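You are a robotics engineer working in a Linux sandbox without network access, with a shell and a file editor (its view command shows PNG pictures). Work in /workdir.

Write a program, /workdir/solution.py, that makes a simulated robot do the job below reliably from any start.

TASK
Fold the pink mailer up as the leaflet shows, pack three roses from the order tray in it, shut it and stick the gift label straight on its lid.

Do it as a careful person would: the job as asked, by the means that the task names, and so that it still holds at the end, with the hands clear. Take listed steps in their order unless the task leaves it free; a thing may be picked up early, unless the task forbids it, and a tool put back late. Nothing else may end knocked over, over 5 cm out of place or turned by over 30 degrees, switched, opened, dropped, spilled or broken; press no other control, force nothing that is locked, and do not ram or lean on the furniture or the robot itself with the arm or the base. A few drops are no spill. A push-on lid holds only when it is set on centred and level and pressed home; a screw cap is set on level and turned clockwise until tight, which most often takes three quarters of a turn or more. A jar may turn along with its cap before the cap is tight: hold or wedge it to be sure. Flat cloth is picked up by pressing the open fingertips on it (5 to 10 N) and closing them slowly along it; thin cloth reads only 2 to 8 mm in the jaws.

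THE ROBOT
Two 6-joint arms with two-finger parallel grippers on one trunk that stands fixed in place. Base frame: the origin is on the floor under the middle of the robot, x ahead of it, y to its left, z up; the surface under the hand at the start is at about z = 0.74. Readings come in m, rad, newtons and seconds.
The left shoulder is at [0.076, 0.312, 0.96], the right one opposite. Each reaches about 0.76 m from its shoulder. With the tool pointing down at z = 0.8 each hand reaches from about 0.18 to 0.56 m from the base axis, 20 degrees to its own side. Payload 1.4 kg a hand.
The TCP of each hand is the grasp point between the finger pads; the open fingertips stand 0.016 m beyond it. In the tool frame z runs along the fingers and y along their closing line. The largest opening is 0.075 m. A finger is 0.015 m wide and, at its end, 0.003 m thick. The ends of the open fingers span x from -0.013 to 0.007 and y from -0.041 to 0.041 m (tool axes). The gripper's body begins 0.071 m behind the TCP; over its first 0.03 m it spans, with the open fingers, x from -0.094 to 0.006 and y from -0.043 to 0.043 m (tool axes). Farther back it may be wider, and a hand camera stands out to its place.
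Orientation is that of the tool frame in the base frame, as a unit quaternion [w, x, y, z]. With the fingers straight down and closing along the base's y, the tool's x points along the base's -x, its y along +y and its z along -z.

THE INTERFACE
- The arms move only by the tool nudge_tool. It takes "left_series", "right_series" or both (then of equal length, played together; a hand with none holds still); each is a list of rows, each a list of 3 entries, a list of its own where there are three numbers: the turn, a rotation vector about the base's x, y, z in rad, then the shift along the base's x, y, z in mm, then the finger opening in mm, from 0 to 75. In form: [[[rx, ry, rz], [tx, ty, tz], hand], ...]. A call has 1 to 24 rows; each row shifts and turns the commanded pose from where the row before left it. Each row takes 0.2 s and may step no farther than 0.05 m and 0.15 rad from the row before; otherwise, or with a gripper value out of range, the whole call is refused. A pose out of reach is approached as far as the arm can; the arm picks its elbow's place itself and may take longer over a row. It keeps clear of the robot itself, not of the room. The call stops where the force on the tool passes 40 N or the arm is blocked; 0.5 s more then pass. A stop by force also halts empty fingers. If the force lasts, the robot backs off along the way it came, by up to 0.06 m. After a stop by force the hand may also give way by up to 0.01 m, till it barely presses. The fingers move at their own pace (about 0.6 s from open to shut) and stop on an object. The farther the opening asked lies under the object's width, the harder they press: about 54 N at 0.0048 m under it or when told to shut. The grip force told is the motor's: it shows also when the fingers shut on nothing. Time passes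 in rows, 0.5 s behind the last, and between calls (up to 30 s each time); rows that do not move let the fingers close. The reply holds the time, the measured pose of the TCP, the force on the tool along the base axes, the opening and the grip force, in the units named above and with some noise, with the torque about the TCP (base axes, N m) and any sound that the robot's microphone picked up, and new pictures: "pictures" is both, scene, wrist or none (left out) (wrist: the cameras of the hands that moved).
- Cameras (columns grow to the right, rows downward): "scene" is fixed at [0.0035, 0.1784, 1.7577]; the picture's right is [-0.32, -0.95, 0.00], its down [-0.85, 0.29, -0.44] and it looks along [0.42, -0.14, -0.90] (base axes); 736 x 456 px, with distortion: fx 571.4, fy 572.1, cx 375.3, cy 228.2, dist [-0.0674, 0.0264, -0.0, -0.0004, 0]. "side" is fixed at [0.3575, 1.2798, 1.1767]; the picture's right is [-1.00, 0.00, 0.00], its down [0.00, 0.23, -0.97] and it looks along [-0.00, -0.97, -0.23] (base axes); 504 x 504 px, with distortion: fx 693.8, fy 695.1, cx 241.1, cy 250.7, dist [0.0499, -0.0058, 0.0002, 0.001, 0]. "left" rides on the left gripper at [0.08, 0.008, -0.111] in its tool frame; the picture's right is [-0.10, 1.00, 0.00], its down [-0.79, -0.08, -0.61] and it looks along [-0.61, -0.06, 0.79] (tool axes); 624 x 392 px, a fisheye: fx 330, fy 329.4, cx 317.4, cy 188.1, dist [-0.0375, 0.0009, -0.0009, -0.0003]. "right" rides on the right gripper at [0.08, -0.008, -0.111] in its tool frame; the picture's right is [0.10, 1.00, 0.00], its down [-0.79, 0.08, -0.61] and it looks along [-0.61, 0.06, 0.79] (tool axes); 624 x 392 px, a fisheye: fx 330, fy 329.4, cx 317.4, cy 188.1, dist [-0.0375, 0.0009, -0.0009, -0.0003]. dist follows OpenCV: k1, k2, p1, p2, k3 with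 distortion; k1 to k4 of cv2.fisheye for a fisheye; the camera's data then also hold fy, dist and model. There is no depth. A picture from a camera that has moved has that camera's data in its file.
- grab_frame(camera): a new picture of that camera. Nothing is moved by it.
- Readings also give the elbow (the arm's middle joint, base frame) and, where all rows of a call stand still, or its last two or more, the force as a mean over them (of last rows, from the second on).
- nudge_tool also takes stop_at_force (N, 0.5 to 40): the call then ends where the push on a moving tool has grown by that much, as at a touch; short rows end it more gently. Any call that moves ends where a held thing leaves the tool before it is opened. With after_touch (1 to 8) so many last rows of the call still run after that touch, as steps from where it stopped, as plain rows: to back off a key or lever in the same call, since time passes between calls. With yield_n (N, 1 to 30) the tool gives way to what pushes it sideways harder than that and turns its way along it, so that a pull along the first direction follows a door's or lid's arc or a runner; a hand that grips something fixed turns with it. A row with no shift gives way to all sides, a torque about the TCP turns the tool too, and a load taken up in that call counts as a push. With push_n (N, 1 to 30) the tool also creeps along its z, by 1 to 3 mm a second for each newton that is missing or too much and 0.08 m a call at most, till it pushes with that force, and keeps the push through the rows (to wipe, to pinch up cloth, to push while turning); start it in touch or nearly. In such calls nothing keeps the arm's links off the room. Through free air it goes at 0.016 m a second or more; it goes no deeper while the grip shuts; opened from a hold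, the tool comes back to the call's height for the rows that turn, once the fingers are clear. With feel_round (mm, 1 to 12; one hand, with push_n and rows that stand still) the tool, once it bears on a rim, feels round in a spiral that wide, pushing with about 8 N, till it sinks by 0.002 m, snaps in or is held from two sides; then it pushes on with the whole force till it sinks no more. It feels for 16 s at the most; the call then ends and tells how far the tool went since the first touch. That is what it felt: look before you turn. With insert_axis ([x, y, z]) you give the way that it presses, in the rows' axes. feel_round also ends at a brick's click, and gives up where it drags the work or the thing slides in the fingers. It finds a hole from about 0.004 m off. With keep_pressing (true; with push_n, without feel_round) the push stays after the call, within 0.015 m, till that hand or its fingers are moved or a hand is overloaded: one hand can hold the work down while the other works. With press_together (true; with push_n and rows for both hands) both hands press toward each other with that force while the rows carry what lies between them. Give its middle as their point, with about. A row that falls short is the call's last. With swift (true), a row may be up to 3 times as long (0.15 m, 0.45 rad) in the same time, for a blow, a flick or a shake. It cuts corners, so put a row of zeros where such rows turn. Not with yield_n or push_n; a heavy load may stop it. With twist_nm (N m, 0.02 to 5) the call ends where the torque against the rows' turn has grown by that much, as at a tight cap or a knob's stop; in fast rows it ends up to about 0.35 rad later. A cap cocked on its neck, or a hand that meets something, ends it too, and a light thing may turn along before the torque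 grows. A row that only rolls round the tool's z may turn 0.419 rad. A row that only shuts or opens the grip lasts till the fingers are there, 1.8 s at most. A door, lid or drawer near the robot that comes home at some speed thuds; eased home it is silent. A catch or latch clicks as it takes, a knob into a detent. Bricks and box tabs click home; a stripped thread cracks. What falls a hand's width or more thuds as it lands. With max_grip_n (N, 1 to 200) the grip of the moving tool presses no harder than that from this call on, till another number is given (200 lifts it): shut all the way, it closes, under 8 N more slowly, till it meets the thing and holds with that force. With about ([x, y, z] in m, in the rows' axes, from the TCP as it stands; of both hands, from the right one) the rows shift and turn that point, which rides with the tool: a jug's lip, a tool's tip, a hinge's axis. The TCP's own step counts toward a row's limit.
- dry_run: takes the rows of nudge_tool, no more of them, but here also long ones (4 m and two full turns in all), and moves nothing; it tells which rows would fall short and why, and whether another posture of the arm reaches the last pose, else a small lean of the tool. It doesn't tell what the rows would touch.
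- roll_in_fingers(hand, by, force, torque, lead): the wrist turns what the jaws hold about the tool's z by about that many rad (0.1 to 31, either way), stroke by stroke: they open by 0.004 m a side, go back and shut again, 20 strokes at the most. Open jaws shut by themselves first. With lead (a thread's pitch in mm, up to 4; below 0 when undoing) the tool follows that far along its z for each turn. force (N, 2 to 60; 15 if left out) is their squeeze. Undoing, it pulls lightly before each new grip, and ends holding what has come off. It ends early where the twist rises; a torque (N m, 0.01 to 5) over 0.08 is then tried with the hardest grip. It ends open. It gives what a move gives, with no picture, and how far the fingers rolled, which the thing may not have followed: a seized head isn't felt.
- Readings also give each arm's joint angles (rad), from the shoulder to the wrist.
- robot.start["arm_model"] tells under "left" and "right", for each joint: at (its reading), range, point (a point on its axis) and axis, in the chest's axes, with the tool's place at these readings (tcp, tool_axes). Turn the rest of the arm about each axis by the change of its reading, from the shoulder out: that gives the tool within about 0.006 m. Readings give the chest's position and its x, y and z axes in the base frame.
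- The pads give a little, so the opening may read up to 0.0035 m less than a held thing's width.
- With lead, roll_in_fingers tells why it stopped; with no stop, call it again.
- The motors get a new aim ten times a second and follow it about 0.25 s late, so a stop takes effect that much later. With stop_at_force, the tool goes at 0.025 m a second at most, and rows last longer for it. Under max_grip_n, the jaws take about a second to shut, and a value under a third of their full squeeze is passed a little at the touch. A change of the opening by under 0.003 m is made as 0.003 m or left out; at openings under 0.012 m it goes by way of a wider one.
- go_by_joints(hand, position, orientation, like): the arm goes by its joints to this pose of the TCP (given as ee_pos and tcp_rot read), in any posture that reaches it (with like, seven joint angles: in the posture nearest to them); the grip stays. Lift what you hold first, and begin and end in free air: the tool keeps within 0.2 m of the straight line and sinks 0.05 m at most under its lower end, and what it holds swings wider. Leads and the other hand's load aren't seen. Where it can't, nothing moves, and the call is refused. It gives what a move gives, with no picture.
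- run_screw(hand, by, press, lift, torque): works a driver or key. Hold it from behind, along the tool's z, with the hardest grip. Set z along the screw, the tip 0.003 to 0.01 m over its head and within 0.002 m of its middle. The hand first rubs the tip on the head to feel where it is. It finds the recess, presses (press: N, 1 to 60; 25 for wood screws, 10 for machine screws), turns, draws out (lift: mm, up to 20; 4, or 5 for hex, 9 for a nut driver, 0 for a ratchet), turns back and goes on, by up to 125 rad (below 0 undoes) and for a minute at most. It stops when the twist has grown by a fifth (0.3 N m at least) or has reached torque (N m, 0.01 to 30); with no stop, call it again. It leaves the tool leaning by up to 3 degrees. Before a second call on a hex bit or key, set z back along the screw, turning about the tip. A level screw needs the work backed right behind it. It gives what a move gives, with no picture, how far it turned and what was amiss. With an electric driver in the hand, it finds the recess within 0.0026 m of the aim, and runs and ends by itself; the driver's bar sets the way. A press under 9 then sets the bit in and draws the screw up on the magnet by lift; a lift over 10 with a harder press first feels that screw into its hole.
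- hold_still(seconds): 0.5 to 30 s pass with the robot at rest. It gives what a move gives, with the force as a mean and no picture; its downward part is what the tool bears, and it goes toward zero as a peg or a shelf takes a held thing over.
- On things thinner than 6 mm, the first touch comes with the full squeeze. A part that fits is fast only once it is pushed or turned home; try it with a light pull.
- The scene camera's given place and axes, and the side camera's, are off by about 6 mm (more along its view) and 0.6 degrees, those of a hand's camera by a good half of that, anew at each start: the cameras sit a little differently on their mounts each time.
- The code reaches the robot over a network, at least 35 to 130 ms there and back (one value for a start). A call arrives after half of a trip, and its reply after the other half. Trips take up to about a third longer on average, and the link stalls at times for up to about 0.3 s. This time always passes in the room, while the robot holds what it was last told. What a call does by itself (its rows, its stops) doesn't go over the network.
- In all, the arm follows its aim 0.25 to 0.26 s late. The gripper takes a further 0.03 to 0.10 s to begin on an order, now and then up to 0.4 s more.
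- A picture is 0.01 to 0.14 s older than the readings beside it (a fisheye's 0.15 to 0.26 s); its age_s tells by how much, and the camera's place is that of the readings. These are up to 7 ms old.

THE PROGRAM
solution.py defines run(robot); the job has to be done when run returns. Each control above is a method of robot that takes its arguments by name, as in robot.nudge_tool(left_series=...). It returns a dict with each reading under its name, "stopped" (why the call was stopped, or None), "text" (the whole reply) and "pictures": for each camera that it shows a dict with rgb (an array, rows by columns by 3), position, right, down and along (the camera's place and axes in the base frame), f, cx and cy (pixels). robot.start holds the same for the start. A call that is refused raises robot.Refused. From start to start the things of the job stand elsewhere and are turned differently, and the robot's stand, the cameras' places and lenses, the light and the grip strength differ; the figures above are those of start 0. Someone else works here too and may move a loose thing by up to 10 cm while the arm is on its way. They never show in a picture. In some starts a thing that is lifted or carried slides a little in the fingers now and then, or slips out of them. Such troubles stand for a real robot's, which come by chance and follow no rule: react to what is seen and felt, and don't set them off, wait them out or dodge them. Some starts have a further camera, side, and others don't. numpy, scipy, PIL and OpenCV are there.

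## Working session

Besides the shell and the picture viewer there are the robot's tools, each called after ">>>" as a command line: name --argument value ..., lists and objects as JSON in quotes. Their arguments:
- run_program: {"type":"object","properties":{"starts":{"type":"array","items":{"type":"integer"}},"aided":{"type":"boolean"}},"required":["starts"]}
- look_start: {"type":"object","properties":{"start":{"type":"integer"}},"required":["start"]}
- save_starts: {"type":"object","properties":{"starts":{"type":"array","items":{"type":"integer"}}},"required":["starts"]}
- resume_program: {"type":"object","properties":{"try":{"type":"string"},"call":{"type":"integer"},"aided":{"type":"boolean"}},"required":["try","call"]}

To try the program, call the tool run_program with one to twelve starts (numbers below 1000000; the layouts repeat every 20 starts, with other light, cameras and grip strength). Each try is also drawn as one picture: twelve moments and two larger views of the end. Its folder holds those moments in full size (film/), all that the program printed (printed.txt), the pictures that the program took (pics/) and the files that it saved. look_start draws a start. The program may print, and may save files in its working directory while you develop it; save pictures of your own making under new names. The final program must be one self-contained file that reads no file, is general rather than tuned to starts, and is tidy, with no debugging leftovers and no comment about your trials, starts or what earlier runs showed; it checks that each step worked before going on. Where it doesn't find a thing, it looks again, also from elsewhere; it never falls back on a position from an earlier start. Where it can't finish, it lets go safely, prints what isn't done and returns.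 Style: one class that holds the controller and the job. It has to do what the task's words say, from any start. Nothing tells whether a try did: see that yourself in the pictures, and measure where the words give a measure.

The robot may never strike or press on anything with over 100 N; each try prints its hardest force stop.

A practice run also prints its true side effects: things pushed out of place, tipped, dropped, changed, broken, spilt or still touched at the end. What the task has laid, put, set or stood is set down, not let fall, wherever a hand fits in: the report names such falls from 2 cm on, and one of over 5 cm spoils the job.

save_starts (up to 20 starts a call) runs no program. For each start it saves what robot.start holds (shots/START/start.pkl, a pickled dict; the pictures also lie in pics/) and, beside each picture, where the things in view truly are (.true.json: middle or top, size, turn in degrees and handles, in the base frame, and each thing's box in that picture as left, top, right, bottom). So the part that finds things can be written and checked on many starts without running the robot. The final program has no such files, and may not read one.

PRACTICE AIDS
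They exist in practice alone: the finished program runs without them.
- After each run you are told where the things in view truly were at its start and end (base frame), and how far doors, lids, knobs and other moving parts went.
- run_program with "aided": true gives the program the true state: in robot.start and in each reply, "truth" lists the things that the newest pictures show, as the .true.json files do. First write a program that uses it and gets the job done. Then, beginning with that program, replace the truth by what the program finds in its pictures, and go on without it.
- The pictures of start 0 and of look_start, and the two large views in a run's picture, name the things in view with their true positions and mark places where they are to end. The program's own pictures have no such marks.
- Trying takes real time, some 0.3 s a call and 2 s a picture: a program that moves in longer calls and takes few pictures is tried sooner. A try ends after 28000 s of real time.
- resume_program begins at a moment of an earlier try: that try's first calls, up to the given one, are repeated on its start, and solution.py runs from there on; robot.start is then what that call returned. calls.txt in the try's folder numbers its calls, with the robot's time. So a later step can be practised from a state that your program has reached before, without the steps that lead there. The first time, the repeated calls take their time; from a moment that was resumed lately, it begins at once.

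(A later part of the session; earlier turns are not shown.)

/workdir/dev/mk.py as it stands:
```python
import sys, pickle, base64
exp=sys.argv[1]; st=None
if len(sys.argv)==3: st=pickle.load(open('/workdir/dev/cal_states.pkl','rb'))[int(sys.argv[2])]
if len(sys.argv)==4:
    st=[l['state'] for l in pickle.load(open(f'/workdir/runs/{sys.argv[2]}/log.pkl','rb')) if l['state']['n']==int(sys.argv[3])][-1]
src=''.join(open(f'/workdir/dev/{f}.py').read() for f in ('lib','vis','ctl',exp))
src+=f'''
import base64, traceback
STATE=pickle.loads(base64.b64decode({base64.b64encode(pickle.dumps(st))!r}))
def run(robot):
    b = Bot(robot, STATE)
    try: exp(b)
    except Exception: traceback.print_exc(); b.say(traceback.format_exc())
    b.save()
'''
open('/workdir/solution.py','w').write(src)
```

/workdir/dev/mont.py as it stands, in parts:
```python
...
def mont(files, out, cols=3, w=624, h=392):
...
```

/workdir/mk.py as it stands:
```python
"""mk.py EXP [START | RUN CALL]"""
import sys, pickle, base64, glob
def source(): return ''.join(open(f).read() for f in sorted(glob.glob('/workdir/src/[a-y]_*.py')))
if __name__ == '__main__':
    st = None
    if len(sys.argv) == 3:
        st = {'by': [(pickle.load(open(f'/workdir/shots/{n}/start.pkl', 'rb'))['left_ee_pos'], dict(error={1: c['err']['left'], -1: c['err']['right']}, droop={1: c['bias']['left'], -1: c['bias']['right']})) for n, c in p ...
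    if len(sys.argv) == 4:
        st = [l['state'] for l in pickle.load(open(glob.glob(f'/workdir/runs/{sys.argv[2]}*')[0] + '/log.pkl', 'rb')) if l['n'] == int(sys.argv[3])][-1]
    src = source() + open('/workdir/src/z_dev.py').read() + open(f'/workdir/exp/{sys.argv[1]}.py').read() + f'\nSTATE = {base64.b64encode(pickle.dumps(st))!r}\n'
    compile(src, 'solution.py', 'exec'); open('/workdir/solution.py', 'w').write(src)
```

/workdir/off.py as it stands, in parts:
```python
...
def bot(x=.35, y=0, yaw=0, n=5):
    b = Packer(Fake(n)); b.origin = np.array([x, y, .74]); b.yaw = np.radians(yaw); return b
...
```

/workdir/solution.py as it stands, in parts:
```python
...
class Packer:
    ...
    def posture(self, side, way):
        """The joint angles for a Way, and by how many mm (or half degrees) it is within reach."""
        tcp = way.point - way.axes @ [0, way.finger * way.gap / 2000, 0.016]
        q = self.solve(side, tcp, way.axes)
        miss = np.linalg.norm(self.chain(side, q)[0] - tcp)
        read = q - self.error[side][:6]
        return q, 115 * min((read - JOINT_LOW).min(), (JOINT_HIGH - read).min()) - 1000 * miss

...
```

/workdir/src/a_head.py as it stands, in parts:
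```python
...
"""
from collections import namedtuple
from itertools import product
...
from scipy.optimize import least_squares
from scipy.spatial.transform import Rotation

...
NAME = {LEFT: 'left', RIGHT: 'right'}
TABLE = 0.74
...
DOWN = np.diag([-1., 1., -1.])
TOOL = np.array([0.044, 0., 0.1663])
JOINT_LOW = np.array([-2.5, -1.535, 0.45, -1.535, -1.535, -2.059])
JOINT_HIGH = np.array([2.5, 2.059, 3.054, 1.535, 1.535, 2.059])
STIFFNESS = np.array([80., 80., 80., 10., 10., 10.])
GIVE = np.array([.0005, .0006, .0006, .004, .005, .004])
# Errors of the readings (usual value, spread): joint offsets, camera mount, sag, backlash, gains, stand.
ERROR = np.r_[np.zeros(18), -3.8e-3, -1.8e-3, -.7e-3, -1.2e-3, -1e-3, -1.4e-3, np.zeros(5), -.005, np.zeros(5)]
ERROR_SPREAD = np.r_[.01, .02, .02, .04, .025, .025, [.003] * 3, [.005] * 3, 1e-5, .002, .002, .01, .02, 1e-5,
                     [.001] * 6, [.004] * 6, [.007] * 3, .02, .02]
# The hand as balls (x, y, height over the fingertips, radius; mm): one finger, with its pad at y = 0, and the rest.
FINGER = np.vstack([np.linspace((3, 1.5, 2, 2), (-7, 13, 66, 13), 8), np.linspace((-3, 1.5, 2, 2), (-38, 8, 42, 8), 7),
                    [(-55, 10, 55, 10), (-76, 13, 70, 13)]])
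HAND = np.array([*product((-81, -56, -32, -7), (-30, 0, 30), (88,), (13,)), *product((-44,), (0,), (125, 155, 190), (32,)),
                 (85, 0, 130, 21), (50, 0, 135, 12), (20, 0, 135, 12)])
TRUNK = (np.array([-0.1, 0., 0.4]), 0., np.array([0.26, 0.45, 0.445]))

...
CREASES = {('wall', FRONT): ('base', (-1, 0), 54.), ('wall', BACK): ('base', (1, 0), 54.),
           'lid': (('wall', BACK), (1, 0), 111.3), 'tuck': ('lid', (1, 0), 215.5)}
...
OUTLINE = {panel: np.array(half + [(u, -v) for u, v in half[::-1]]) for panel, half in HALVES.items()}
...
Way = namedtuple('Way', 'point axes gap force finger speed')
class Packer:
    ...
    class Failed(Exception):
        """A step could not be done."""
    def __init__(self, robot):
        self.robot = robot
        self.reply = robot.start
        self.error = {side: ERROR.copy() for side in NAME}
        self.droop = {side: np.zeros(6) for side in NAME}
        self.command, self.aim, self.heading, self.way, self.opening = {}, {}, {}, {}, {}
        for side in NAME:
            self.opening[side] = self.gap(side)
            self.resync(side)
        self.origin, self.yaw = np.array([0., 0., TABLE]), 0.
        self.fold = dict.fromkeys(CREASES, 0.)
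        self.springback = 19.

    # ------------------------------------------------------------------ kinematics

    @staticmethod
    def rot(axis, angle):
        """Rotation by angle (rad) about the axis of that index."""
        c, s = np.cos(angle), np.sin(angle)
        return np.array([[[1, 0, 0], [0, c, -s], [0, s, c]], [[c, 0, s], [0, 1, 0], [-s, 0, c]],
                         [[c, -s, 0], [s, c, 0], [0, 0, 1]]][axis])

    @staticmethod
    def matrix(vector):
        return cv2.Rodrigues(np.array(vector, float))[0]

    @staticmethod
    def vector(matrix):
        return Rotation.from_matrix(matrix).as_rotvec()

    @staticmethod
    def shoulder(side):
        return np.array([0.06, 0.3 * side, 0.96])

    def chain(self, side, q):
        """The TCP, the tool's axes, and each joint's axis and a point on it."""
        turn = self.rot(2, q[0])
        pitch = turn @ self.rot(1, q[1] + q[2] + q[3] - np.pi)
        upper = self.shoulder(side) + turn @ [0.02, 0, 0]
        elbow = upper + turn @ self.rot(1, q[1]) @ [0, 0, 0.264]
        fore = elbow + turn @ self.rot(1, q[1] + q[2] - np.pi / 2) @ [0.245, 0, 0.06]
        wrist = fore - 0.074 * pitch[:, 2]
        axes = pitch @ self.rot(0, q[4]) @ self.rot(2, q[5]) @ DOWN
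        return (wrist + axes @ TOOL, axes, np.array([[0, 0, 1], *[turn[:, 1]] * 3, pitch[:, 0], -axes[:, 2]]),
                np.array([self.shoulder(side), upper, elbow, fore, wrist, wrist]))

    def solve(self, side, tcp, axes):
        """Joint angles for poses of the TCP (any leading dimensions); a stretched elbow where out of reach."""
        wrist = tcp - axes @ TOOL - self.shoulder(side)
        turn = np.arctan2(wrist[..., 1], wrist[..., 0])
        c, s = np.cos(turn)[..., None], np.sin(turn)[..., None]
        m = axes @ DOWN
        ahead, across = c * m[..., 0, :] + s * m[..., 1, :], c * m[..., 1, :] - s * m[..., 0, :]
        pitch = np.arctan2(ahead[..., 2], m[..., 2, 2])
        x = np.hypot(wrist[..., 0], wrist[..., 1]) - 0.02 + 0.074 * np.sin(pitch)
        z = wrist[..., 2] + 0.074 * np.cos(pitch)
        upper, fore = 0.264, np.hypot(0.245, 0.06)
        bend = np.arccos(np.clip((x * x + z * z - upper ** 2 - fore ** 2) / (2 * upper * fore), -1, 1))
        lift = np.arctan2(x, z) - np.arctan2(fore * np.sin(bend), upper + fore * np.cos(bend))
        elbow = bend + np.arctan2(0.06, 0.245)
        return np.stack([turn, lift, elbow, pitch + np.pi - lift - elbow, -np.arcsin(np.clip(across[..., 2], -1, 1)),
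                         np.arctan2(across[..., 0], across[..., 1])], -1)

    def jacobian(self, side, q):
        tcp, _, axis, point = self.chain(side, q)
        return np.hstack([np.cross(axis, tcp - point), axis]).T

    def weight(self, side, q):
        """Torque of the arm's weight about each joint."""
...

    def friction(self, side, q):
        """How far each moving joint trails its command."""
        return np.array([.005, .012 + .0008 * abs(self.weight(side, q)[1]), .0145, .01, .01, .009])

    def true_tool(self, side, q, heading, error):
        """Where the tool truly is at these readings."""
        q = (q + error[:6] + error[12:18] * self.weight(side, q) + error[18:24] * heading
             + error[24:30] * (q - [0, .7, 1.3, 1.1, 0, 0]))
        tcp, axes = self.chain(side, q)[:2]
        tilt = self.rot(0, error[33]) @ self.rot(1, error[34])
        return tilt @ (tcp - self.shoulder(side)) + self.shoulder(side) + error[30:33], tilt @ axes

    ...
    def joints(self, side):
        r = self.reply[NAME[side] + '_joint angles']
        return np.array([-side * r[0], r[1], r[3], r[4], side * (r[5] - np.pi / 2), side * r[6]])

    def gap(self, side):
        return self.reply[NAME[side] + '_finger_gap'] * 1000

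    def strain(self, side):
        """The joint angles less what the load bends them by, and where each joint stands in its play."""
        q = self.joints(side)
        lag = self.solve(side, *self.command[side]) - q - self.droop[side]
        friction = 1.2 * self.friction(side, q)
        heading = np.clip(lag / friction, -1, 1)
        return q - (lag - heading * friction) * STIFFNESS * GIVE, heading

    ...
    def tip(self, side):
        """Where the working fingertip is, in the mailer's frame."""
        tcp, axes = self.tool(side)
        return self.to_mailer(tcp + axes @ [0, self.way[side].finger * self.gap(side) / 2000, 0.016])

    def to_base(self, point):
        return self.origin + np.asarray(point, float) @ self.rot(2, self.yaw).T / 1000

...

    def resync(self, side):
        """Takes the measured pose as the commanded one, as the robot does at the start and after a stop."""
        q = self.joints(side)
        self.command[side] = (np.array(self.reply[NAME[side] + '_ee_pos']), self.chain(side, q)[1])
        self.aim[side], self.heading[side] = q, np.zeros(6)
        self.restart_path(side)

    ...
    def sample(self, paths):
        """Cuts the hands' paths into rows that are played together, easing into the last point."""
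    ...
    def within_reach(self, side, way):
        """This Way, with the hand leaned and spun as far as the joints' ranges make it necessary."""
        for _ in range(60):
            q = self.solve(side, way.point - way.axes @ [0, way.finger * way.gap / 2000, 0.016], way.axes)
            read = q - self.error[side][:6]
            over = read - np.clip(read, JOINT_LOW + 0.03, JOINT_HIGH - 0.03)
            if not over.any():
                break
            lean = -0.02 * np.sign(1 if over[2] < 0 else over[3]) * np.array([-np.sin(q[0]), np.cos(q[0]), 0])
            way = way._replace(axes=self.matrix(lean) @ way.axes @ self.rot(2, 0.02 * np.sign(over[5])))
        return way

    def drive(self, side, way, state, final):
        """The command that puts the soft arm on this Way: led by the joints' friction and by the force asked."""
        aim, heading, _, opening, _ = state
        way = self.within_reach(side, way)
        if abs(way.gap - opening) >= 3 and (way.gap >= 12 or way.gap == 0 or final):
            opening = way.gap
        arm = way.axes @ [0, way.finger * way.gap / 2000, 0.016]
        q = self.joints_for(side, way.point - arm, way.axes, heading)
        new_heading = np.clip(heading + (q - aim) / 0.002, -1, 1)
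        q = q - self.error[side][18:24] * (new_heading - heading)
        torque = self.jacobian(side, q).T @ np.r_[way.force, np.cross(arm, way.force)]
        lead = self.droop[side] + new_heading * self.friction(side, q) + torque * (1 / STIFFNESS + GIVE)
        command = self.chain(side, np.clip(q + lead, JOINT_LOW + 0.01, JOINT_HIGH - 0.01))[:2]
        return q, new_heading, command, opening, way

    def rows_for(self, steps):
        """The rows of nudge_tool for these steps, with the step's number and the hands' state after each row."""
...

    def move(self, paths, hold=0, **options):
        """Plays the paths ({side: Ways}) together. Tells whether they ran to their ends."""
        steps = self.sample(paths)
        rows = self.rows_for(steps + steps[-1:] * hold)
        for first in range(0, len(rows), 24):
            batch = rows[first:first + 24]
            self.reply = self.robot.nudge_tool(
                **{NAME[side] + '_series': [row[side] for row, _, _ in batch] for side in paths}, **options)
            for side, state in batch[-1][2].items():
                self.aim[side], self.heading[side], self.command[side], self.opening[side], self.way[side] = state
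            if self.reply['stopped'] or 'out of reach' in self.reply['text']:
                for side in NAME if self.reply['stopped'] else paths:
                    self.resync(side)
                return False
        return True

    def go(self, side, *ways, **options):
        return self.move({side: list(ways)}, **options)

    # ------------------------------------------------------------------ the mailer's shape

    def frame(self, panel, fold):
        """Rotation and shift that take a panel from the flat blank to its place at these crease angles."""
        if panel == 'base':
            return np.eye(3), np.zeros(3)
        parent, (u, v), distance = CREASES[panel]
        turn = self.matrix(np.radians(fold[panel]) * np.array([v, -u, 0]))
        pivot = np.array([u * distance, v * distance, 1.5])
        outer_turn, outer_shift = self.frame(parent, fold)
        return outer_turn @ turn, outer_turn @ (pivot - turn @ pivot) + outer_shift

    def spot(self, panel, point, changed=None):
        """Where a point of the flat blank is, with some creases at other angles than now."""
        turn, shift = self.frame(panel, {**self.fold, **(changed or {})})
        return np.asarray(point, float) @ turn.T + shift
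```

```bash
cd /workdir && for f in x3 x4 x5; do echo "#### $f"; cat exp/$f.py; done; cat runs/040*/log.txt runs/042*/log.txt | cut -c1-150; head -12 runs/043*/log.txt | cut -c1-170; cat runs/044*/log.txt | cut -c1-150
```

```text
#### x3
class Exp(Dev):
    def exp(s):
        s.sync(); h = LEFT; o = RIGHT; w = FRONT; K = ('ear', w, h); W = ('wall', w)
        s.press_base(o, -30, 40, (0, 0, 33), 25)
        P = s.path_pry_ear(h, w); s.go(h, *P[:2]); s.snap('left'); s.go(h, *P[2:], tag='pry')
        P = s.path_grip_ear(h, w, s.true[K]); P = [s.raked(p, -20 * min(1, i / 4)) for i, p in enumerate(P)]
        s.go(h, *P, hold=3, tag='grip')
        s.go(h, *[s.swung(P[-1], w, a) for a in range(8, 60, 8)], tag='raise')
        s.release(o); s.sync(); a = s.true[W]
        s.go(o, s.on_wall(o, w, a, 40, 90, 70, speed=25), s.on_wall(o, w, a, 40), tag='straddle')
        s.go(o, s.on_wall(o, w, a, 0), hold=4, tag='grip')
        g = s.way[h]; s.go(h, g._replace(gap=40, finger=0, force=np.zeros(3)), g._replace(gap=40, finger=0, force=np.zeros(3), point=g.point - 0.07 * g.axes[:, 2] + [0, .02, 0], speed=10), s.at(h, (0, 200, 120), (0, 0, 10), 50), tag='off')
        s.go(o, *[s.on_wall(o, w, b, push=15) for b in np.linspace(a, 90, 4)], tag='upright')
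        s.snap('left'); s.sync()
        P = s.path_pry_side(h); s.go(h, *P[:2]); s.go(h, *P[2:-2], tag='pry'); s.go(h, *P[-2:], tag='free')
        s.sync(); P = s.path_roll(h)
        for a, b in ((0, 2), (2, 7), (7, 10), (10, 14), (14, 16), (16, 19), (19, 22)):
            s.go(h, *P[a:b], tag='roll%d' % b); s.snap('right')
        s.go(h, P[-1]._replace(gap=40, finger=0), hold=3); s.release(h); s.snap('left')
        s.go(o, s.on_wall(o, w, 90), s.on_wall(o, w, 85, 40), hold=3); s.go(o, s.on_wall(o, w, 80, 40, 100, 80)); s.snap('right'); s.snap('left')
#### x4
class Exp(Dev):
    def exp(s):
        s.sync(); h = RIGHT; o = LEFT; W = ('wall', BACK)
        for side in NAME: s.press_base(side, 0, 110, (0, -5, 15), 6)
        for du, f in ((-10, -2), (-20, -3), (-30, -3), (-30, 0)):
            s.move({side: [s.at(side, (du, 110, 3), (0, -5, 15), force=(f, 0, -6), speed=4)] for side in NAME}, pictures='wrist', tag='drag')
        for side in NAME: s.release(side)
        s.snap('left'); s.sync()
        s.go(h, s.at(h, (60, 180, 120)))
        s.press_base(o, 150, 25, (0, -20, 30), 25)
        P = s.path_pry_wing(h, -5); s.go(h, *P[:2]); s.go(h, *P[2:-2], tag='pry', pictures='wrist'); s.go(h, *P[-2:], tag='free', pictures='wrist')
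        P = s.path_grip_wing(h, -5, s.true[('wing', h)]); s.go(h, *P, hold=3, tag='grip', pictures='wrist')
        s.release(o, 40); s.press_base(o, -20, 132, (0, 0, 35), 25)
        g = P[-1]._replace(force=np.array([0, 0, 2.5]), speed=12)
        for a in (15, 30, 45, 60): s.go(h, s.swung(g, BACK, a - 7), s.swung(g, BACK, a), tag='raise%d' % a, pictures='wrist')
        s.snap('side')
        g = s.swung(g._replace(force=np.zeros(3)), BACK, 35); s.go(h, g, tag='lower'); g = g._replace(gap=30, finger=-h); s.go(h, g._replace(gap=0), g._replace(gap=50), hold=2)
        s.go(h, g._replace(gap=50, point=g.point - 0.07 * g.axes[:, 2]), s.at(h, (100, 190, 150), (0, -20, 40)), tag='off', pictures='wrist'); s.snap('side')
        P = s.path_turn_lid_over(h, -22)
        for a, b in ((1, 3), (3, 6), (6, 9), (9, 13), (13, 20)):
            s.go(h, *P[a:b], tag='turn%d' % b, pictures='wrist'); s.snap('side')
        s.go(h, *[p._replace(force=np.zeros(3), speed=20) for p in P[-2:7:-1]], s.at(h, (60, 180, 120), (0, 0, 45)), tag='back', pictures='wrist')
        s.release(o, 150); s.snap('side'); s.snap('scene')
#### x5
class Exp(Dev):
    def exp(s):
        h = RIGHT; o = LEFT; W = ('wall', BACK); s.snap('right'); s.sync()
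        P = s.path_turn_lid_over(h, -25, s.true[W] + 1)
        for a, b in ((0, 3), (3, 6), (6, 9), (9, 13), (13, 20)):
            if not s.go(h, *P[a:b], tag='turn%d' % b, pictures='wrist'): return
            s.snap('side')
        s.go(h, *[p._replace(force=np.zeros(3), speed=20) for p in P[-2:9:-1]], s.at(h, (70, 50, 170), (0, 0, 45)), s.at(h, (70, 150, 170), (0, 0, 45)), tag='back', pictures='wrist')
        s.release(o, 100); s.go(o, s.at(o, (-60, 280, 200))); s.snap('side')
        def tip(a, v=40, r=135):
            c, n = s.unit(a); return s.at(h, (54 + r * c - 5 * n, v, r * n + 5 * c), (0, -35 + (90 - a) / 4, 35), speed=10)
        s.go(h, tip(110, 160, 170)._replace(speed=25), tip(110)._replace(speed=25), *[tip(a) for a in (90, 75, 60)], tag='tip', pictures='wrist'); s.snap('side')
        s.go(h, *[tip(a) for a in (45, 35, 25)], tag='tip', pictures='wrist'); s.snap('side')
1  l [60,180,150] d=[0,0,0] F=[-5,2,0] g=0.0 box=(0,0,0,0)
   !! ["right hand out of reach, approached as far as the arm can: row 15 (row 15: the arm would meet the robot's body; short by 0.007 m and 0.017 rad
2  r [19,-15,2] d=[-6,0,-1] F=[-1,-1,15] g=0.0 box=(3,3,0,0)
Traceback (most recent call last):
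  File "solution.py", line 579, in run
    try: b.exp()
         ~~~~~^^
  File "solution.py", line 588, in exp
    go(o, *s.path_press(o, 25, 15, (0, -20, 30), 20))
    ~~^^^^^^^^^^^^^^^^^^^^^^^^^^^^^^^^^^^^^^^^^^^^^^^
  File "solution.py", line 586, in go
    if not s.go(h, *P, pictures='wrist', **k): raise RuntimeError
                                               ^^^^^^^^^^^^^^^^^^
RuntimeError

1  l [60,179,148] d=[0,-1,-2] F=[-3,3,-1] g=0.0 box=(0,0,-1,0)
3  r [21,-16,4] d=[-4,-1,1] F=[-1,-1,24] g=0.0 
4  l [74,144,13] d=[-3,2,1] F=[1,0,2] g=49.9 
6 pry l [76,118,35] d=[-1,3,-4] F=[-2,8,2] g=50.2 lbe=46
7 free l [77,142,31] d=[0,0,-4] F=[3,-3,-1] g=49.9 l=1 lbe=19
8 grip l [78,95,27] d=[6,1,7] F=[4,0,1] g=2.3 box=(1,-2,-1,0) lbe=64
9 raise l [47,95,33] d=[-3,1,7] F=[-5,6,12] g=2.3 bw=56 lbe=65
10 off l [60,126,86] d=[1,-4,1] F=[2,-4,0] g=39.7 bw=21 lbe=42
21 press r [8,-30,27] d=[3,-5,3] F=[6,-1,17] g=0.0 bw=152 lbe=-37 rbe=-39
22 press r [6,-30,24] d=[3,-5,4] F=[6,-1,21] g=0.0 bw=156 lbe=-52 rbe=-53
23 press r [5,-26,18] d=[3,-1,3] F=[5,-1,24] g=0.0 bw=163 lbe=-76 rbe=-76
24 press r [4,-25,14] d=[3,0,3] F=[5,0,28] g=0.0 lbe=-79 rbe=-79
25 press r [3,-23,14] d=[2,2,3] F=[4,-1,28] g=0.0 
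26 snap side 
28 back r [11,-204,181] d=[1,1,1] F=[5,-1,1] g=0.0 bw=100 fw=2 lbe=-44 rbe=-42 riw=1
29 snap side 
30 near(liw:-1) l [9,174,119] d=[-1,4,-4] F=[-1,0,-3] g=0.0 fw=0
31 near() l [2,230,217] d=[2,0,-3] F=[-5,0,-3] g=0.0 rwt=1
32 near() r [-29,-42,104] d=[-1,-2,-3] F=[-2,-2,1] g=0.0 
33 tip80 r [77,-41,134] d=[4,-1,0] F=[-4,-1,0] g=0.0 box=(9,-5,6,0) bw=83 l=0
34 tip65 r [109,-43,124] d=[2,-3,-1] F=[-4,0,0] g=0.0 box=(33,-12,17,0) bw=82 lbe=-43
35 tip50 r [140,-42,107] d=[3,-2,0] F=[-5,-1,0] g=0.0 box=(55,-14,28,0)
36 tip35 r [163,-43,80] d=[1,-3,-1] F=[-7,0,1] g=0.0 box=(70,-13,35,0) bw=81
37 tip25 r [176,-41,60] d=[1,-1,-2] F=[-5,-1,2] g=0.0 box=(79,-12,39,0)
   !! ['right hand out of reach, approached as far as the arm can: row 22 (row 22: joint 3, 4 at its end (1 is at the shoulder); short by 0.02 m and 0
38 straddle r [-39,-92,34] d=[38,-44,32] F=[2,0,3] g=42.0 l=1
Traceback (most recent call last):
  File "solution.py", line 591, in run
    try: b.exp()
         ~~~~~^^
  File "solution.py", line 609, in exp
    go(o, s.at(o, (150, 100, 220), (-30, -10, 35)), s.on_wall(o, t, 60, 110, tilt=t, speed=30), s.on_wall(o, t, 60, 80, tilt=t, speed=25), s.on_wall(o
    ~~^^^^^^^^^^^^^^^^^^^^^^^^^^^^^^^^^^^^^^^^^^^^^^^^^^^^^^^^^^^^^^^^^^^^^^^^^^^^^^^^^^^^^^^^^^^^^^^^^^^^^^^^^^^^^^^^^^^^^^^^^^^^^^^^^^^^^^^^^^^^^^^^
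  File "solution.py", line 598, in go
    if not s.go(h, *P, pictures='wrist', **k): raise RuntimeError
                                               ^^^^^^^^^^^^^^^^^^
RuntimeError

24 back r [12,-203,181] d=[2,2,1] F=[4,-1,0] g=0.0 bw=99 fw=2 lbe=-43 rbe=-77 riw=1
25 near(liw:-1) l [11,173,118] d=[1,3,-5] F=[0,-1,-2] g=0.0 bw=100 fw=0
26 near() l [2,231,219] d=[2,1,-1] F=[-5,1,-2] g=0.0 rbe=-40 rwt=1
27 near() r [-41,-3,160] d=[-1,-3,-5] F=[-2,-3,0] g=0.0 bw=99
28 tip80 r [83,0,188] d=[1,0,0] F=[-6,0,-2] g=0.0 box=(4,-1,0,2) bw=82 l=0 lbe=-40 rbe=-37
29 tip65 r [132,-1,175] d=[2,-1,1] F=[-6,-1,-2] g=0.0 box=(9,-1,1,17) rbe=-36
30 tip50 r [175,0,148] d=[2,0,-1] F=[-6,-1,0] g=0.0 box=(20,-1,1,32) l=-1 lbe=-39 rbe=-34
31 tip35 r [208,-1,113] d=[2,-1,0] F=[-6,-1,0] g=0.0 box=(36,-1,0,49) lbe=-37 rbe=-33
32 tip25 r [225,-1,84] d=[1,-1,-1] F=[-9,-1,1] g=0.0 box=(53,-1,0,63) lbe=-36 rbe=-31
34 straddle r [-7,-49,116] d=[-1,-2,-3] F=[-2,-3,0] g=60.0 box=(68,-1,0,75) bw=83
35 grip r [-4,-48,118] d=[2,0,-1] F=[-1,-2,1] g=0.0 
36 down r [-76,-70,5] d=[-22,-23,-20] F=[-3,0,1] g=0.0 
35 snap side 
off [28.232 -1.344 26.84 ] 75 {('wall', -1): 0.0, ('ear', -1, -1): 0.0, ('outer', -1): 0.0, ('top', -1): 1.3, ('inner', -1): 1.3, ('wall', 1): 82.6, (
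36 straddle r [20,-50,156] d=[0,-2,0] F=[0,-1,1] g=60.0 box=(47,-4,1,85) bw=92 rbe=-29
37 grip r [21,-48,156] d=[1,-1,1] F=[0,-1,1] g=2.4 box=(42,-3,0,76) bw=86 fw=-1 rbe=-28
38 down r [-57,-48,30] d=[-3,0,5] F=[-5,-3,19] g=2.4 box=(-6,-4,1,0) bw=84 fw=90 l=0 rbe=-18 row=1
39 snap side 
[ 0.398 -0.08   0.74 ] -0.03541801562544642
```

```bash
cd /workdir && cat > tmp/t1.py <<'E'
from off import *
np.set_printoptions(precision=1)
b = bot(); D = {1: [], -1: []}
for f in sorted(glob.glob('runs/0[3-6]*_start5/log.pkl')):
    prev = None
    for l in pickle.load(open(f, 'rb')):
        st = l.get('state', {})
        if 'command' not in st or 'pictures' in l: continue
        b.reply = l['reply']
        for h in (1, -1):
            if prev and np.abs(prev['aim'][h] - st['aim'][h]).max() > .1 and l['tag'].startswith(('near()', 'off', 'ear out', 'away', 'straddle', 'back', 'above', 'see')) and not l['reply']['stopped'] and 'out of' not in l['reply']['text']:
                q = b.joints(h); D[h].append((b.solve(h, *st['command'][h]) - q, st['heading'][h], b.weight(h, q), q, st['aim'][h] - q))
        prev = st
for h in D:
    lag, hd, w, q, e = map(np.array, zip(*D[h])); print(h, len(q), 'now', 1000 * e.mean(0), 1000 * e.std(0)); R = []
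    for j in range(6):
        A = np.c_[np.ones(len(q)), hd[:, j], w[:, j], hd[:, j] * np.abs(w[:, j]), q[:, j]]; o = ''
        for k in ([0, 1], [0, 1, 2], [0, 1, 2, 3], [0, 1, 2, 3, 4]):
            x = np.linalg.lstsq(A[:, k], lag[:, j], 1e-6)[0]; r = lag[:, j] - A[:, k] @ x; o += f' {1000 * x} {1000 * r.std():.1f} |'
            if len(k) == 4: R.append(r)
        print(' ', j, o, w[:, j].min().round(1), w[:, j].max().round(1))
    J = np.array([b.jacobian(h, x)[:3] for x in q]); print('  tip rms', 1000 * np.sqrt((np.einsum('nij,nj->ni', J, e) ** 2).mean(0)), 1000 * np.einsum('nij,jn->ni', J, np.array(R)).std(0))
E
./py tmp/t1.py
```

```text
1 37 now [  0.9   2.2 -11.    6.9  -1.2   0.2] [ 2.9  5.   4.3 13.7  4.7  5.7]
  0  [0.5 6. ] 2.7 | [0.5 6.  0. ] 2.7 | [0.5 6.  0.  0. ] 2.7 | [-0.3  6.1  0.   0.  -2.6] 2.7 | 0.0 0.0
  1  [-3.5 22.1] 4.1 | [-12.7  21.5   1.2] 3.8 | [-9.5  7.4  0.7  1.8] 3.1 | [-19.9   8.8   2.8   1.6 -16.3] 3.0 | 5.0 12.1
  2  [-1.9 15.1] 4.2 | [17.7 14.3 -4.1] 4.1 | [26.5 -0.9 -5.9  3.1] 4.0 | [21.9 -3.1 -5.3  3.6  1.2] 4.0 | 3.9 5.2
  3  [-3.2 21.8] 8.5 | [-2.6 21.7 -1.7] 8.5 | [-1.2 17.2 -3.3 11.8] 7.7 | [-48.2  13.   50.9  14.9  41.1] 5.7 | -0.1 1.0
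  4  [-1.6 12.9] 3.8 | [ 0.  12.6 -8.8] 3.7 | [  0.9   8.7 -10.6  20.2] 3.4 | [-0.2  9.9 30.2 15.3 16.1] 3.2 | -0.2 0.4
  5  [ 1.2 11.7] 5.1 | [  0.5  12.1 -37.5] 5.0 | [  0.5  11.8 -41.1  14.3] 5.0 | [  0.7  12.  -22.8   9.    0.9] 5.0 | -0.0 0.0
  tip rms [3.2 1.7 2.6] [1.7 1.3 1.3]
-1 30 now [ 2.2 -6.5  7.5 -4.4 -1.3 -7.4] [ 2.8  5.7  6.  11.8  7.8 19.5]
  0  [2.5 7.3] 1.7 | [2.5 7.3 0. ] 1.7 | [2.5 7.3 0.  0. ] 1.7 | [2.4 7.2 0.  0.  0.6] 1.7 | 0.0 0.0
  1  [-6.8 22.8] 4.5 | [-19.3  23.3   1.6] 3.5 | [-11.6  15.1   0.7   1. ] 3.4 | [-19.3  14.3   2.4   1.1 -14.5] 3.3 | 3.1 10.6
  2  [ 1.5 17.5] 5.2 | [27.1 17.2 -5.6] 4.8 | [26.6 10.9 -5.4  1.4] 4.7 | [31.3 12.5 -6.   1.  -1.3] 4.7 | 3.6 5.3
  3  [-4.7 18.1] 8.8 | [-2.8 16.  -9.6] 8.2 | [-2.8 15.4 -4.3  6.2] 8.2 | [-27.4  15.3  18.3  -0.2  24.2] 7.0 | -0.3 1.2
  4  [ 1.3 15.9] 5.9 | [ -2.7  15.7 -18.3] 5.7 | [ -8.3   9.4 -43.2  28.3] 5.6 | [-17.6   1.1  25.8  66.4  49. ] 4.8 | -0.4 0.0
  5  [-6.  13.1] 6.2 | [ -5.4  13.2 -28.6] 6.2 | [ -4.8  10.  -70.7 141.7] 6.0 | [ -4.9  10.6 -22.2 116.    4.9] 5.2 | -0.0 0.0
  tip rms [2.2 1.3 1.8] [1.5 0.6 1.2]
```

```bash
cd /workdir && cat > tmp/t1.py <<'E'
import pickle, glob, re
seen = set()
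for f in sorted(glob.glob('runs/*/log.pkl')):
    for l in pickle.load(open(f, 'rb')):
        r = l.get('reply') or l.get('o') or {}
        for t in (r.get('text') or '').split('\n'):
            if not t.startswith(('t:', 'left_', 'right_', 'chest')):
                k = re.sub(r'[-0-9.]+|left|right', '', t)
                if k not in seen: seen.add(k); print(f[5:8], r.get('stopped'), '|', t[:420])
print(list(r))
p = pickle.load(open('shots/5/start.pkl', 'rb'))['pictures']
for k in ('scene', 'left'): print({a: b for a, b in p[k].items() if a != 'rgb'})
E
./py tmp/t1.py; grep -n "reach" dev/lib.py dev/ctl.py | head
```

```text
002 None | 
016 None | right joints allow a turn about the tool's z of: [1.571, -2.793]
017 None | right hand out of reach, approached as far as the arm can: row 22 (row 22: the arm would meet the robot's body; short by 0.012 m and 0.052 rad)
023 stopped in row 9 (right hand): the force on the tool passed its limit at 40 N (the readings are from after the stop); the commanded pose is now the measured one | stops so far: 1, the hardest at 40 N
023 stopped in row 9 (right hand): the force on the tool passed its limit at 40 N (the readings are from after the stop); the commanded pose is now the measured one | stopped in row 9 (right hand): the force on the tool passed its limit at 40 N (the readings are from after the stop); the commanded pose is now the measured one
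026 None | taken
042 None | right hand out of reach, approached as far as the arm can: row 22 (row 22: joint 3, 4 at its end (1 is at the shoulder); short by 0.02 m and 0.07 rad)
047 stopped in row 5 (left hand): the held thing left the tool; the commanded pose is now the measured one | stopped in row 5 (left hand): the held thing left the tool; the commanded pose is now the measured one
051 None | heard: click, click
['stopped', 'text', 't', 'left_ee_pos', 'left_tcp_rot', 'left_contact_force', 'left_torque', 'left_finger_gap', 'left_grip_force', 'left_joint angles', 'left_elbow', 'right_ee_pos', 'right_tcp_rot', 'right_contact_force', 'right_torque', 'right_finger_gap', 'right_grip_force', 'right_joint angles', 'right_elbow', "left joints allow a turn about the tool's z of", 'chest position', 'chest axes', 'truth']
{'position': array([0.3932, 0.1485, 1.8338]), 'right': array([-0.997 ,  0.0771,  0.    ]), 'down': array([ 0.0752,  0.9726, -0.22  ]), 'along': array([-0.017 , -0.2193, -0.9755]), 'f': 374.1, 'cx': 375.3, 'cy': 228.2, 'fy': 374.6, 'dist': array([-0.0674,  0.0264, -0.    , -0.0004,  0.    ]), 'model': 'radial', 'age_s': 0.081}
{'position': array([0.172 , 0.4817, 1.1092]), 'right': array([ 0.0883,  0.9961, -0.0044]), 'down': array([ 0.7951, -0.0677,  0.6028]), 'along': array([ 0.6001, -0.0568, -0.7979]), 'f': 330.0, 'cx': 317.4, 'cy': 188.1, 'fy': 329.4, 'dist': array([-0.0375,  0.0009, -0.0009, -0.0003]), 'model': 'fisheye', 'age_s': 0.213}
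dev/ctl.py:35:        if q0 is None: raise ValueError('reach %s %s' % (h, p))
dev/ctl.py:95:            if 'out of reach' in s.o['text']: raise RuntimeError('short')
```

```bash
cd /workdir && mkdir -p old && cp -r src exp off.py opt.py mk.py old/ && python3 - <<'E'
s = open('src/a_head.py').read()
def cut(a, b, new):
    global s
    i = s.index(a); j = s.index(b, i) if b else len(s); s = s[:i] + new + s[j:]
s = s.replace("from scipy.spatial.transform", "from scipy.spatial.distance import cdist\nfrom scipy.spatial.transform")
s = s.replace("GIVE = np.array([.0005, .0006, .0006, .004, .005, .004])\n", """GIVE = np.array([.0005, .0006, .0006, .004, .005, .004])
USUAL_JOINTS, USUAL_LOAD = np.array([0, .7, 1.3, 1.1, 0, 0]), np.array([0, 8, 4.7, .4, 0, 0])
# How far each joint trails its command (usual value, spread): always, by friction, both with the load, by posture.
LAG = np.c_[np.zeros(6), [.006, .02, .015, .013, .01, .01], np.zeros(6), .09 / STIFFNESS, np.zeros(6)]
LAG_SPREAD = np.c_[[.008] * 6, [.005] * 6, .15 / STIFFNESS, .05 / STIFFNESS, [.004, .01, .01, .02, .01, .004]]
""")
s = s.replace("TRUNK = (np.array([-0.1, 0., 0.4]), 0., np.array([0.26, 0.45, 0.445]))", """# Room that a thing takes up: its middle, its axes and its half sizes.
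Block = namedtuple('Block', 'middle axes half')
TRUNK = Block(np.array([-0.1, 0., 0.4]), np.eye(3), np.array([0.26, 0.45, 0.445]))""")
cut("        self.droop = ", "    # ------------------------------------------------------------------ kinematics", """        self.random = np.random.default_rng(0)
        self.lag, self.rests = {side: LAG.copy() for side in NAME}, {side: [] for side in NAME}
        self.command, self.aim, self.heading, self.way, self.opening = {}, {}, {}, {}, {}
        for side in NAME:
            self.opening[side] = self.gap(side)
            self.resync(side)
        self.origin, self.yaw = np.array([0., 0., TABLE]), 0.
        self.fold = dict.fromkeys([*CREASES, 'tilt', 'lift'], 0.)
        self.things = {'trunk': TRUNK}
        self.clicks = 0

""")
cut("    @staticmethod\n    def rot(", "    @staticmethod\n    def matrix", '''    @staticmethod
    def rot(axis, angle):
        """Rotations by these angles (rad) about the axis of that index."""
        turn, a, b = np.zeros((*np.shape(angle), 3, 3)), (axis + 1) % 3, (axis + 2) % 3
        turn[..., axis, axis] = 1
        turn[..., a, a] = turn[..., b, b] = np.cos(angle)
        turn[..., a, b], turn[..., b, a] = -np.sin(angle), np.sin(angle)
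        return turn

    @staticmethod
    def unit(degrees):
        return np.cos(np.radians(degrees)), np.sin(np.radians(degrees))

''')
cut("    def chain(", "    def solve(", '''    def chain(self, side, q):
        """The TCP, the tool's axes, and each joint's axis and a point on it, for one or many postures."""
        turn, lift, bend, pitch, yaw, roll = np.moveaxis(q, -1, 0)
        turn = self.rot(2, turn)
        pitch = turn @ self.rot(1, lift + bend + pitch - np.pi)
        upper = self.shoulder(side) + turn @ [0.02, 0, 0]
        elbow = upper + turn @ self.rot(1, lift) @ [0, 0, 0.264]
        fore = elbow + turn @ self.rot(1, lift + bend - np.pi / 2) @ [0.245, 0, 0.06]
        wrist = fore - 0.074 * pitch[..., 2]
        axes = pitch @ self.rot(0, yaw) @ self.rot(2, roll) @ DOWN
        return (wrist + axes @ TOOL, axes, np.stack([turn[..., 2], *[turn[..., 1]] * 3, pitch[..., 0], -axes[..., 2]], -2),
                np.stack([0 * upper + self.shoulder(side), upper, elbow, fore, wrist, wrist], -2))

''')
cut("    def friction(", "    def true_tool", '''    def lag_terms(self, side, q, heading):
        load = self.weight(side, q)
        return np.c_[np.ones(6), heading * np.ones(6), load - USUAL_LOAD, heading * (np.abs(load) - USUAL_LOAD),
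                     q - USUAL_JOINTS]

    def trail(self, side, q, heading):
        """How far the joints stay behind their commands when they last went this way (+1 or -1)."""
        return (self.lag_terms(side, q, heading) * self.lag[side]).sum(1)

    def learn_lag(self, side):
        """Fits the joints' lag anew to where the arm has lately come to rest in free air."""
        q = self.joints(side)
        self.rests[side].append((self.lag_terms(side, q, self.heading[side]), self.solve(side, *self.command[side]) - q))
        terms, lags = map(np.array, zip(*self.rests[side]))
        trust = 0.98 ** np.arange(len(lags))[::-1, None] * np.abs(terms[..., 1]) / 0.004
        for j in range(6):
            rows = np.vstack([terms[:, j] * trust[:, j, None], np.diag(1 / LAG_SPREAD[j])])
            self.lag[side][j] = np.linalg.lstsq(rows, np.r_[lags[:, j] * trust[:, j], LAG[j] / LAG_SPREAD[j]], None)[0]

''')
s = s.replace("(q - [0, .7, 1.3, 1.1, 0, 0])", "(q - USUAL_JOINTS)")
cut("    def strain(", "    def tip(", '''    def reading(self, side):
        """The joints' angles and their commands."""
        return self.joints(side), self.solve(side, *self.command[side])

    def strain(self, side, q, command):
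        """The joint angles less what the load bends them by, and where each joint stands in its play."""
        ahead, behind = self.trail(side, q, 1), self.trail(side, q, -1)
        lag, friction = command - q - (ahead + behind) / 2, np.maximum(0.6 * (ahead - behind), 0.003)
        heading = np.clip(lag / friction, -1, 1)
        return q - (lag - heading * friction) * STIFFNESS * GIVE, heading

    def tool(self, side):
        return self.true_tool(side, *self.strain(side, *self.reading(side)), self.error[side])

''')
s = s.replace("lead = self.droop[side] + new_heading * self.friction(side, q) + torque", "lead = self.trail(side, q, new_heading) + torque")
s = s.replace("q = self.solve(side, way.point - way.axes @ [0, way.finger * way.gap / 2000, 0.016], way.axes)", "q = self.solve(side, self.tcp(way), way.axes)")
s = s.replace("arm = way.axes @ [0, way.finger * way.gap / 2000, 0.016]\n", "arm = way.point - self.tcp(way)\n")
s = s.replace("    def resync(self, side):", '''    @staticmethod
    def tcp(way):
        return way.point - way.axes @ [0, way.finger * way.gap / 2000, 0.016]

    def turned(self, way, axis, angle, pivot):
        """This Way, turned about an axis of the mailer's frame through the pivot."""
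        frame = self.rot(2, self.yaw)
        turn, pivot = frame @ self.rot(axis, np.radians(angle)) @ frame.T, self.to_base(pivot)
        return way._replace(point=pivot + turn @ (way.point - pivot), axes=turn @ way.axes, force=turn @ way.force)

    @staticmethod
    def eased(way, rise=0., speed=6):
        """This Way without its force, and higher by so many mm."""
        return way._replace(point=way.point + [0, 0, rise / 1000], force=np.zeros(3), speed=speed)

    def resync(self, side):''')
cut("    def move(", None, '''    def move(self, paths, hold=0, **options):
        """Plays the paths ({side: Ways}) together. Card that slides out of the fingers does not end them."""
        steps = self.sample(paths)
        steps += steps[-1:] * hold
        rows = self.rows_for(steps)
        while rows:
            batch, rows = rows[:24], rows[24:]
            resting = {side: self.way[side] for side in NAME if side not in paths}
            self.reply = self.robot.nudge_tool(
                **{NAME[side] + '_series': [row[side] for row, _, _ in batch] for side in steps[0]}, **options)
            self.clicks += self.reply['text'].count('click')
            for side, state in batch[-1][2].items():
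                self.aim[side], self.heading[side], self.command[side], self.opening[side], self.way[side] = state
            stop = self.reply['stopped']
            if stop:
                for side in NAME:
                    self.resync(side)
                if 'left the tool' not in stop:
                    raise self.Failed('the arm met something')
                row = min(int((re.findall(r'row (\\d+)', stop) or [24])[0]), len(batch))
                steps = [{**resting, **step} for step in steps[batch[row - 1][1]:]]
                rows = self.rows_for(steps)

    def go(self, side, *ways, **options):
        self.move({side: list(ways)}, **options)
''')
s = s.replace("from collections import", "import re\nfrom collections import")
open('src/a_head.py', 'w').write(s)
E
cat > src/b_room.py <<'E'

    # ------------------------------------------------------------------ the mailer's shape

    def frame(self, panel, fold):
        """Rotation and shift that take a panel from the flat blank to its place at these crease angles."""
        if panel == 'base':
            turn, pivot = self.rot(1, np.radians(fold['tilt'])), np.array([54, 0, 1.5])
            return turn, pivot - turn @ pivot + [0, 0, fold['lift']]
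        parent, (u, v), distance = CREASES[panel]
        turn, pivot = self.rot(abs(u), np.radians(fold[panel]) * (v - u)), np.array([u * distance, v * distance, 1.5])
        outer_turn, outer_shift = self.frame(parent, fold)
        return outer_turn @ turn, outer_turn @ (pivot - turn @ pivot) + outer_shift

    def spot(self, panel, point, changed=None):
        """Where a point of the flat blank is, with some creases at other angles than now."""
        turn, shift = self.frame(panel, {**self.fold, **(changed or {})})
        return np.asarray(point, float) @ turn.T + shift

    def panel_block(self, panel):
        low, high = np.r_[OUTLINE[panel].min(0), 0], np.r_[OUTLINE[panel].max(0), 3]
        return Block(self.to_base(self.spot(panel, (low + high) / 2)),
                     self.rot(2, self.yaw) @ self.frame(panel, self.fold)[0], (high - low) / 2000)

    # ------------------------------------------------------------------ room to move

    def reach(self, side, tcp, axes):
        """The joint angles for poses of the TCP, and by how many mm (or half degrees) they are within reach."""
        q = self.solve(side, tcp, axes)
        miss = np.linalg.norm(self.chain(side, q)[0] - tcp, axis=-1)
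        read = q - self.error[side][:6]
        return q, 115 * np.minimum(read - JOINT_LOW, JOINT_HIGH - read).min(-1) - 1000 * miss

    def balls(self, side, q, gap):
        """Middles and radii of balls that fill the fingers, the hand and the forearm, for one or many postures."""
        tcp, axes, axis, point = self.chain(side, q)
        finger = FINGER + [0, gap / 2, 0, 0]
        hand = np.vstack([finger, finger * [1, -1, 1, 1], HAND]) / 1000
        parts = [tcp[..., None, :] + (hand[:, :3] * [1, 1, -1] + [0, 0, 0.016]) @ np.swapaxes(axes, -1, -2),
                 (point + 0.065 * axis)[..., 4:5, :], np.linspace(point[..., 3, :], point[..., 2, :], 6, axis=-2)]
        return np.concatenate(parts, -2), np.r_[hand[:, 3], [0.038] * 7]

    def balls_at(self, side, way):
        return self.balls(side, self.solve(side, self.tcp(way), way.axes), way.gap)

    @staticmethod
    def off_blocks(balls, blocks):
        """The least distance (mm) of the balls from these Blocks; negative inside."""
        least = np.inf
        for middle, axes, half in blocks:
            x, y, z = np.abs(axes.T @ (balls[0].reshape(-1, 3) - middle).T) - half[:, None]
            outside = np.sqrt(np.maximum(x, 0) ** 2 + np.maximum(y, 0) ** 2 + np.maximum(z, 0) ** 2)
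            least = np.minimum(least, outside + np.minimum(np.maximum(np.maximum(x, y), z), 0))
        return 1000 * (least.reshape(balls[0].shape[:-1]) - balls[1]).min(-1)

    @staticmethod
    def apart(balls, others):
        least = (cdist(balls[0].reshape(-1, 3), others[0]) - others[1]).min(1)
        return 1000 * (least.reshape(balls[0].shape[:-1]) - balls[1]).min(-1)

    def clearance(self, side, q, gap):
        """How far (mm) the arm is, in these postures, from the table, the things, the mailer and the other arm."""
        balls = self.balls(side, q, gap)
        return np.min([self.off_blocks(balls, [*self.things.values(), *map(self.panel_block, OUTLINE)]),
                       1000 * (balls[0][..., 2] - balls[1] - TABLE).min(-1),
                       self.apart(balls, self.balls_at(-side, self.way[-side])) - 10], 0)

    def search(self, cost, guess, spread, rounds=4, count=60):
        """The values near the guess with the least cost, by ever narrower random draws."""
        best = np.array(guess, float)
        for scale in 0.6 ** np.arange(rounds):
            draws = np.vstack([best, best + self.random.normal(size=(count, len(best))) * spread * scale])
            best = draws[np.argmin(cost(draws))]
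        return best

    def route(self, side, start, goal, gap):
        """Joint angles at the corners of a path between two postures that keeps well clear of everything."""
        tcp, axes = self.chain(side, np.array([start, goal]))[:2]

        def corners(draws):
            share, shift = np.clip(draws[:, :2, None], 0, 1), draws[:, 2:].reshape(-1, 2, 3)
            place, turn = self.chain(side, start + share * (goal - start))[:2]
            middle = np.clip(self.solve(side, place + shift, turn), JOINT_LOW + 0.1, JOINT_HIGH - 0.1)
            return np.concatenate([0 * middle[:, :1] + start, middle, 0 * middle[:, :1] + goal], 1)

        def cost(draws):
            q = corners(draws)
            room = self.clearance(side, np.linspace(q[:, :-1], q[:, 1:], 25)[1::2], gap)
            length = np.linalg.norm(np.diff(q, axis=1) * [400, 400, 300, 200, 200, 60], axis=2)
            return (length * (1 + np.exp(np.minimum((24 - room) / 4, 12 - room / 4))).mean(0)).sum(1)
        straight = np.r_[1 / 3, 2 / 3, np.zeros(6)]
        if self.clearance(side, np.linspace(start, goal, 30), gap).min() > 25:
            return corners(straight[None])[0]
        guesses = np.array([straight] + [np.r_[0, 1, ([0, side * out, up] - back * axes[..., 2]).ravel()]
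                                         for back, up, out in product((0, .04, .09), (0, .04, .09, .16), (0, .06, .13))])
        best = self.search(cost, guesses[np.argmin(cost(guesses))], np.r_[.2, .2, [.03] * 6], count=30)
        return corners(best[None])[0]

    def travel(self, side, way, hold=2):
        """Takes a hand through free air to this Way."""
        way = self.within_reach(side, way)
        start, goal = (self.solve(side, self.tcp(end), end.axes) for end in (self.way[side], way))
        corners, ways = self.route(side, start, goal, max(way.gap, self.way[side].gap)), []
        for a, b in zip(corners, corners[1:]):
            for tcp, axes in zip(*self.chain(side, np.linspace(a, b, int(np.abs(b - a).max() / 0.25) + 2)[1:])[:2]):
                ways.append(Way(tcp + 0.016 * axes[:, 2], axes, way.gap, np.zeros(3), 0, 35))
        ways[0] = ways[0]._replace(gap=self.way[side].gap)
        self.go(side, *ways[:-1], way._replace(speed=30), hold=hold)
        if np.abs(goal - start).max() > 0.15:
            self.learn_lag(side)
E
cat > tmp/t1.py <<'E'
import pickle, numpy as np, cv2, sys
sys.path.insert(0, 'dev'); from mont import mont
ims = []
for n in (2, 8, 11, 13, 15, 18):
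  for cam in ('scene', 'right'):
    c = cv2.GaussianBlur(pickle.load(open(f'shots/{n}/start.pkl', 'rb'))['pictures'][cam]['rgb'].astype(np.float32), (0, 0), .8) + 4
    a, b = np.log(c[..., 0] / c[..., 1]), np.log(c[..., 2] / c[..., 1])
    H = np.histogram2d(b.ravel(), a.ravel(), [150, 250], [[-1, .5], [-1, 1.5]])[0]
    im = np.zeros((150, 250, 3)); i, j = np.clip((b + 1) * 100, 0, 149).astype(int), np.clip((a + 1) * 100, 0, 249).astype(int); im[i, j] = c[..., ::-1] / c.max(-1)[..., None] * 255
    im = (im * np.clip(np.log1p(H) / 5, 0, 1)[..., None]).astype(np.uint8); im[::50, ::2] = 200; im[::2, ::50] = 200; ims.append(im[::-1].copy())
mont(ims, 'tmp/a.png', 4, 400, 240)
E
python3 tmp/t1.py
```

```text
(no output)
```

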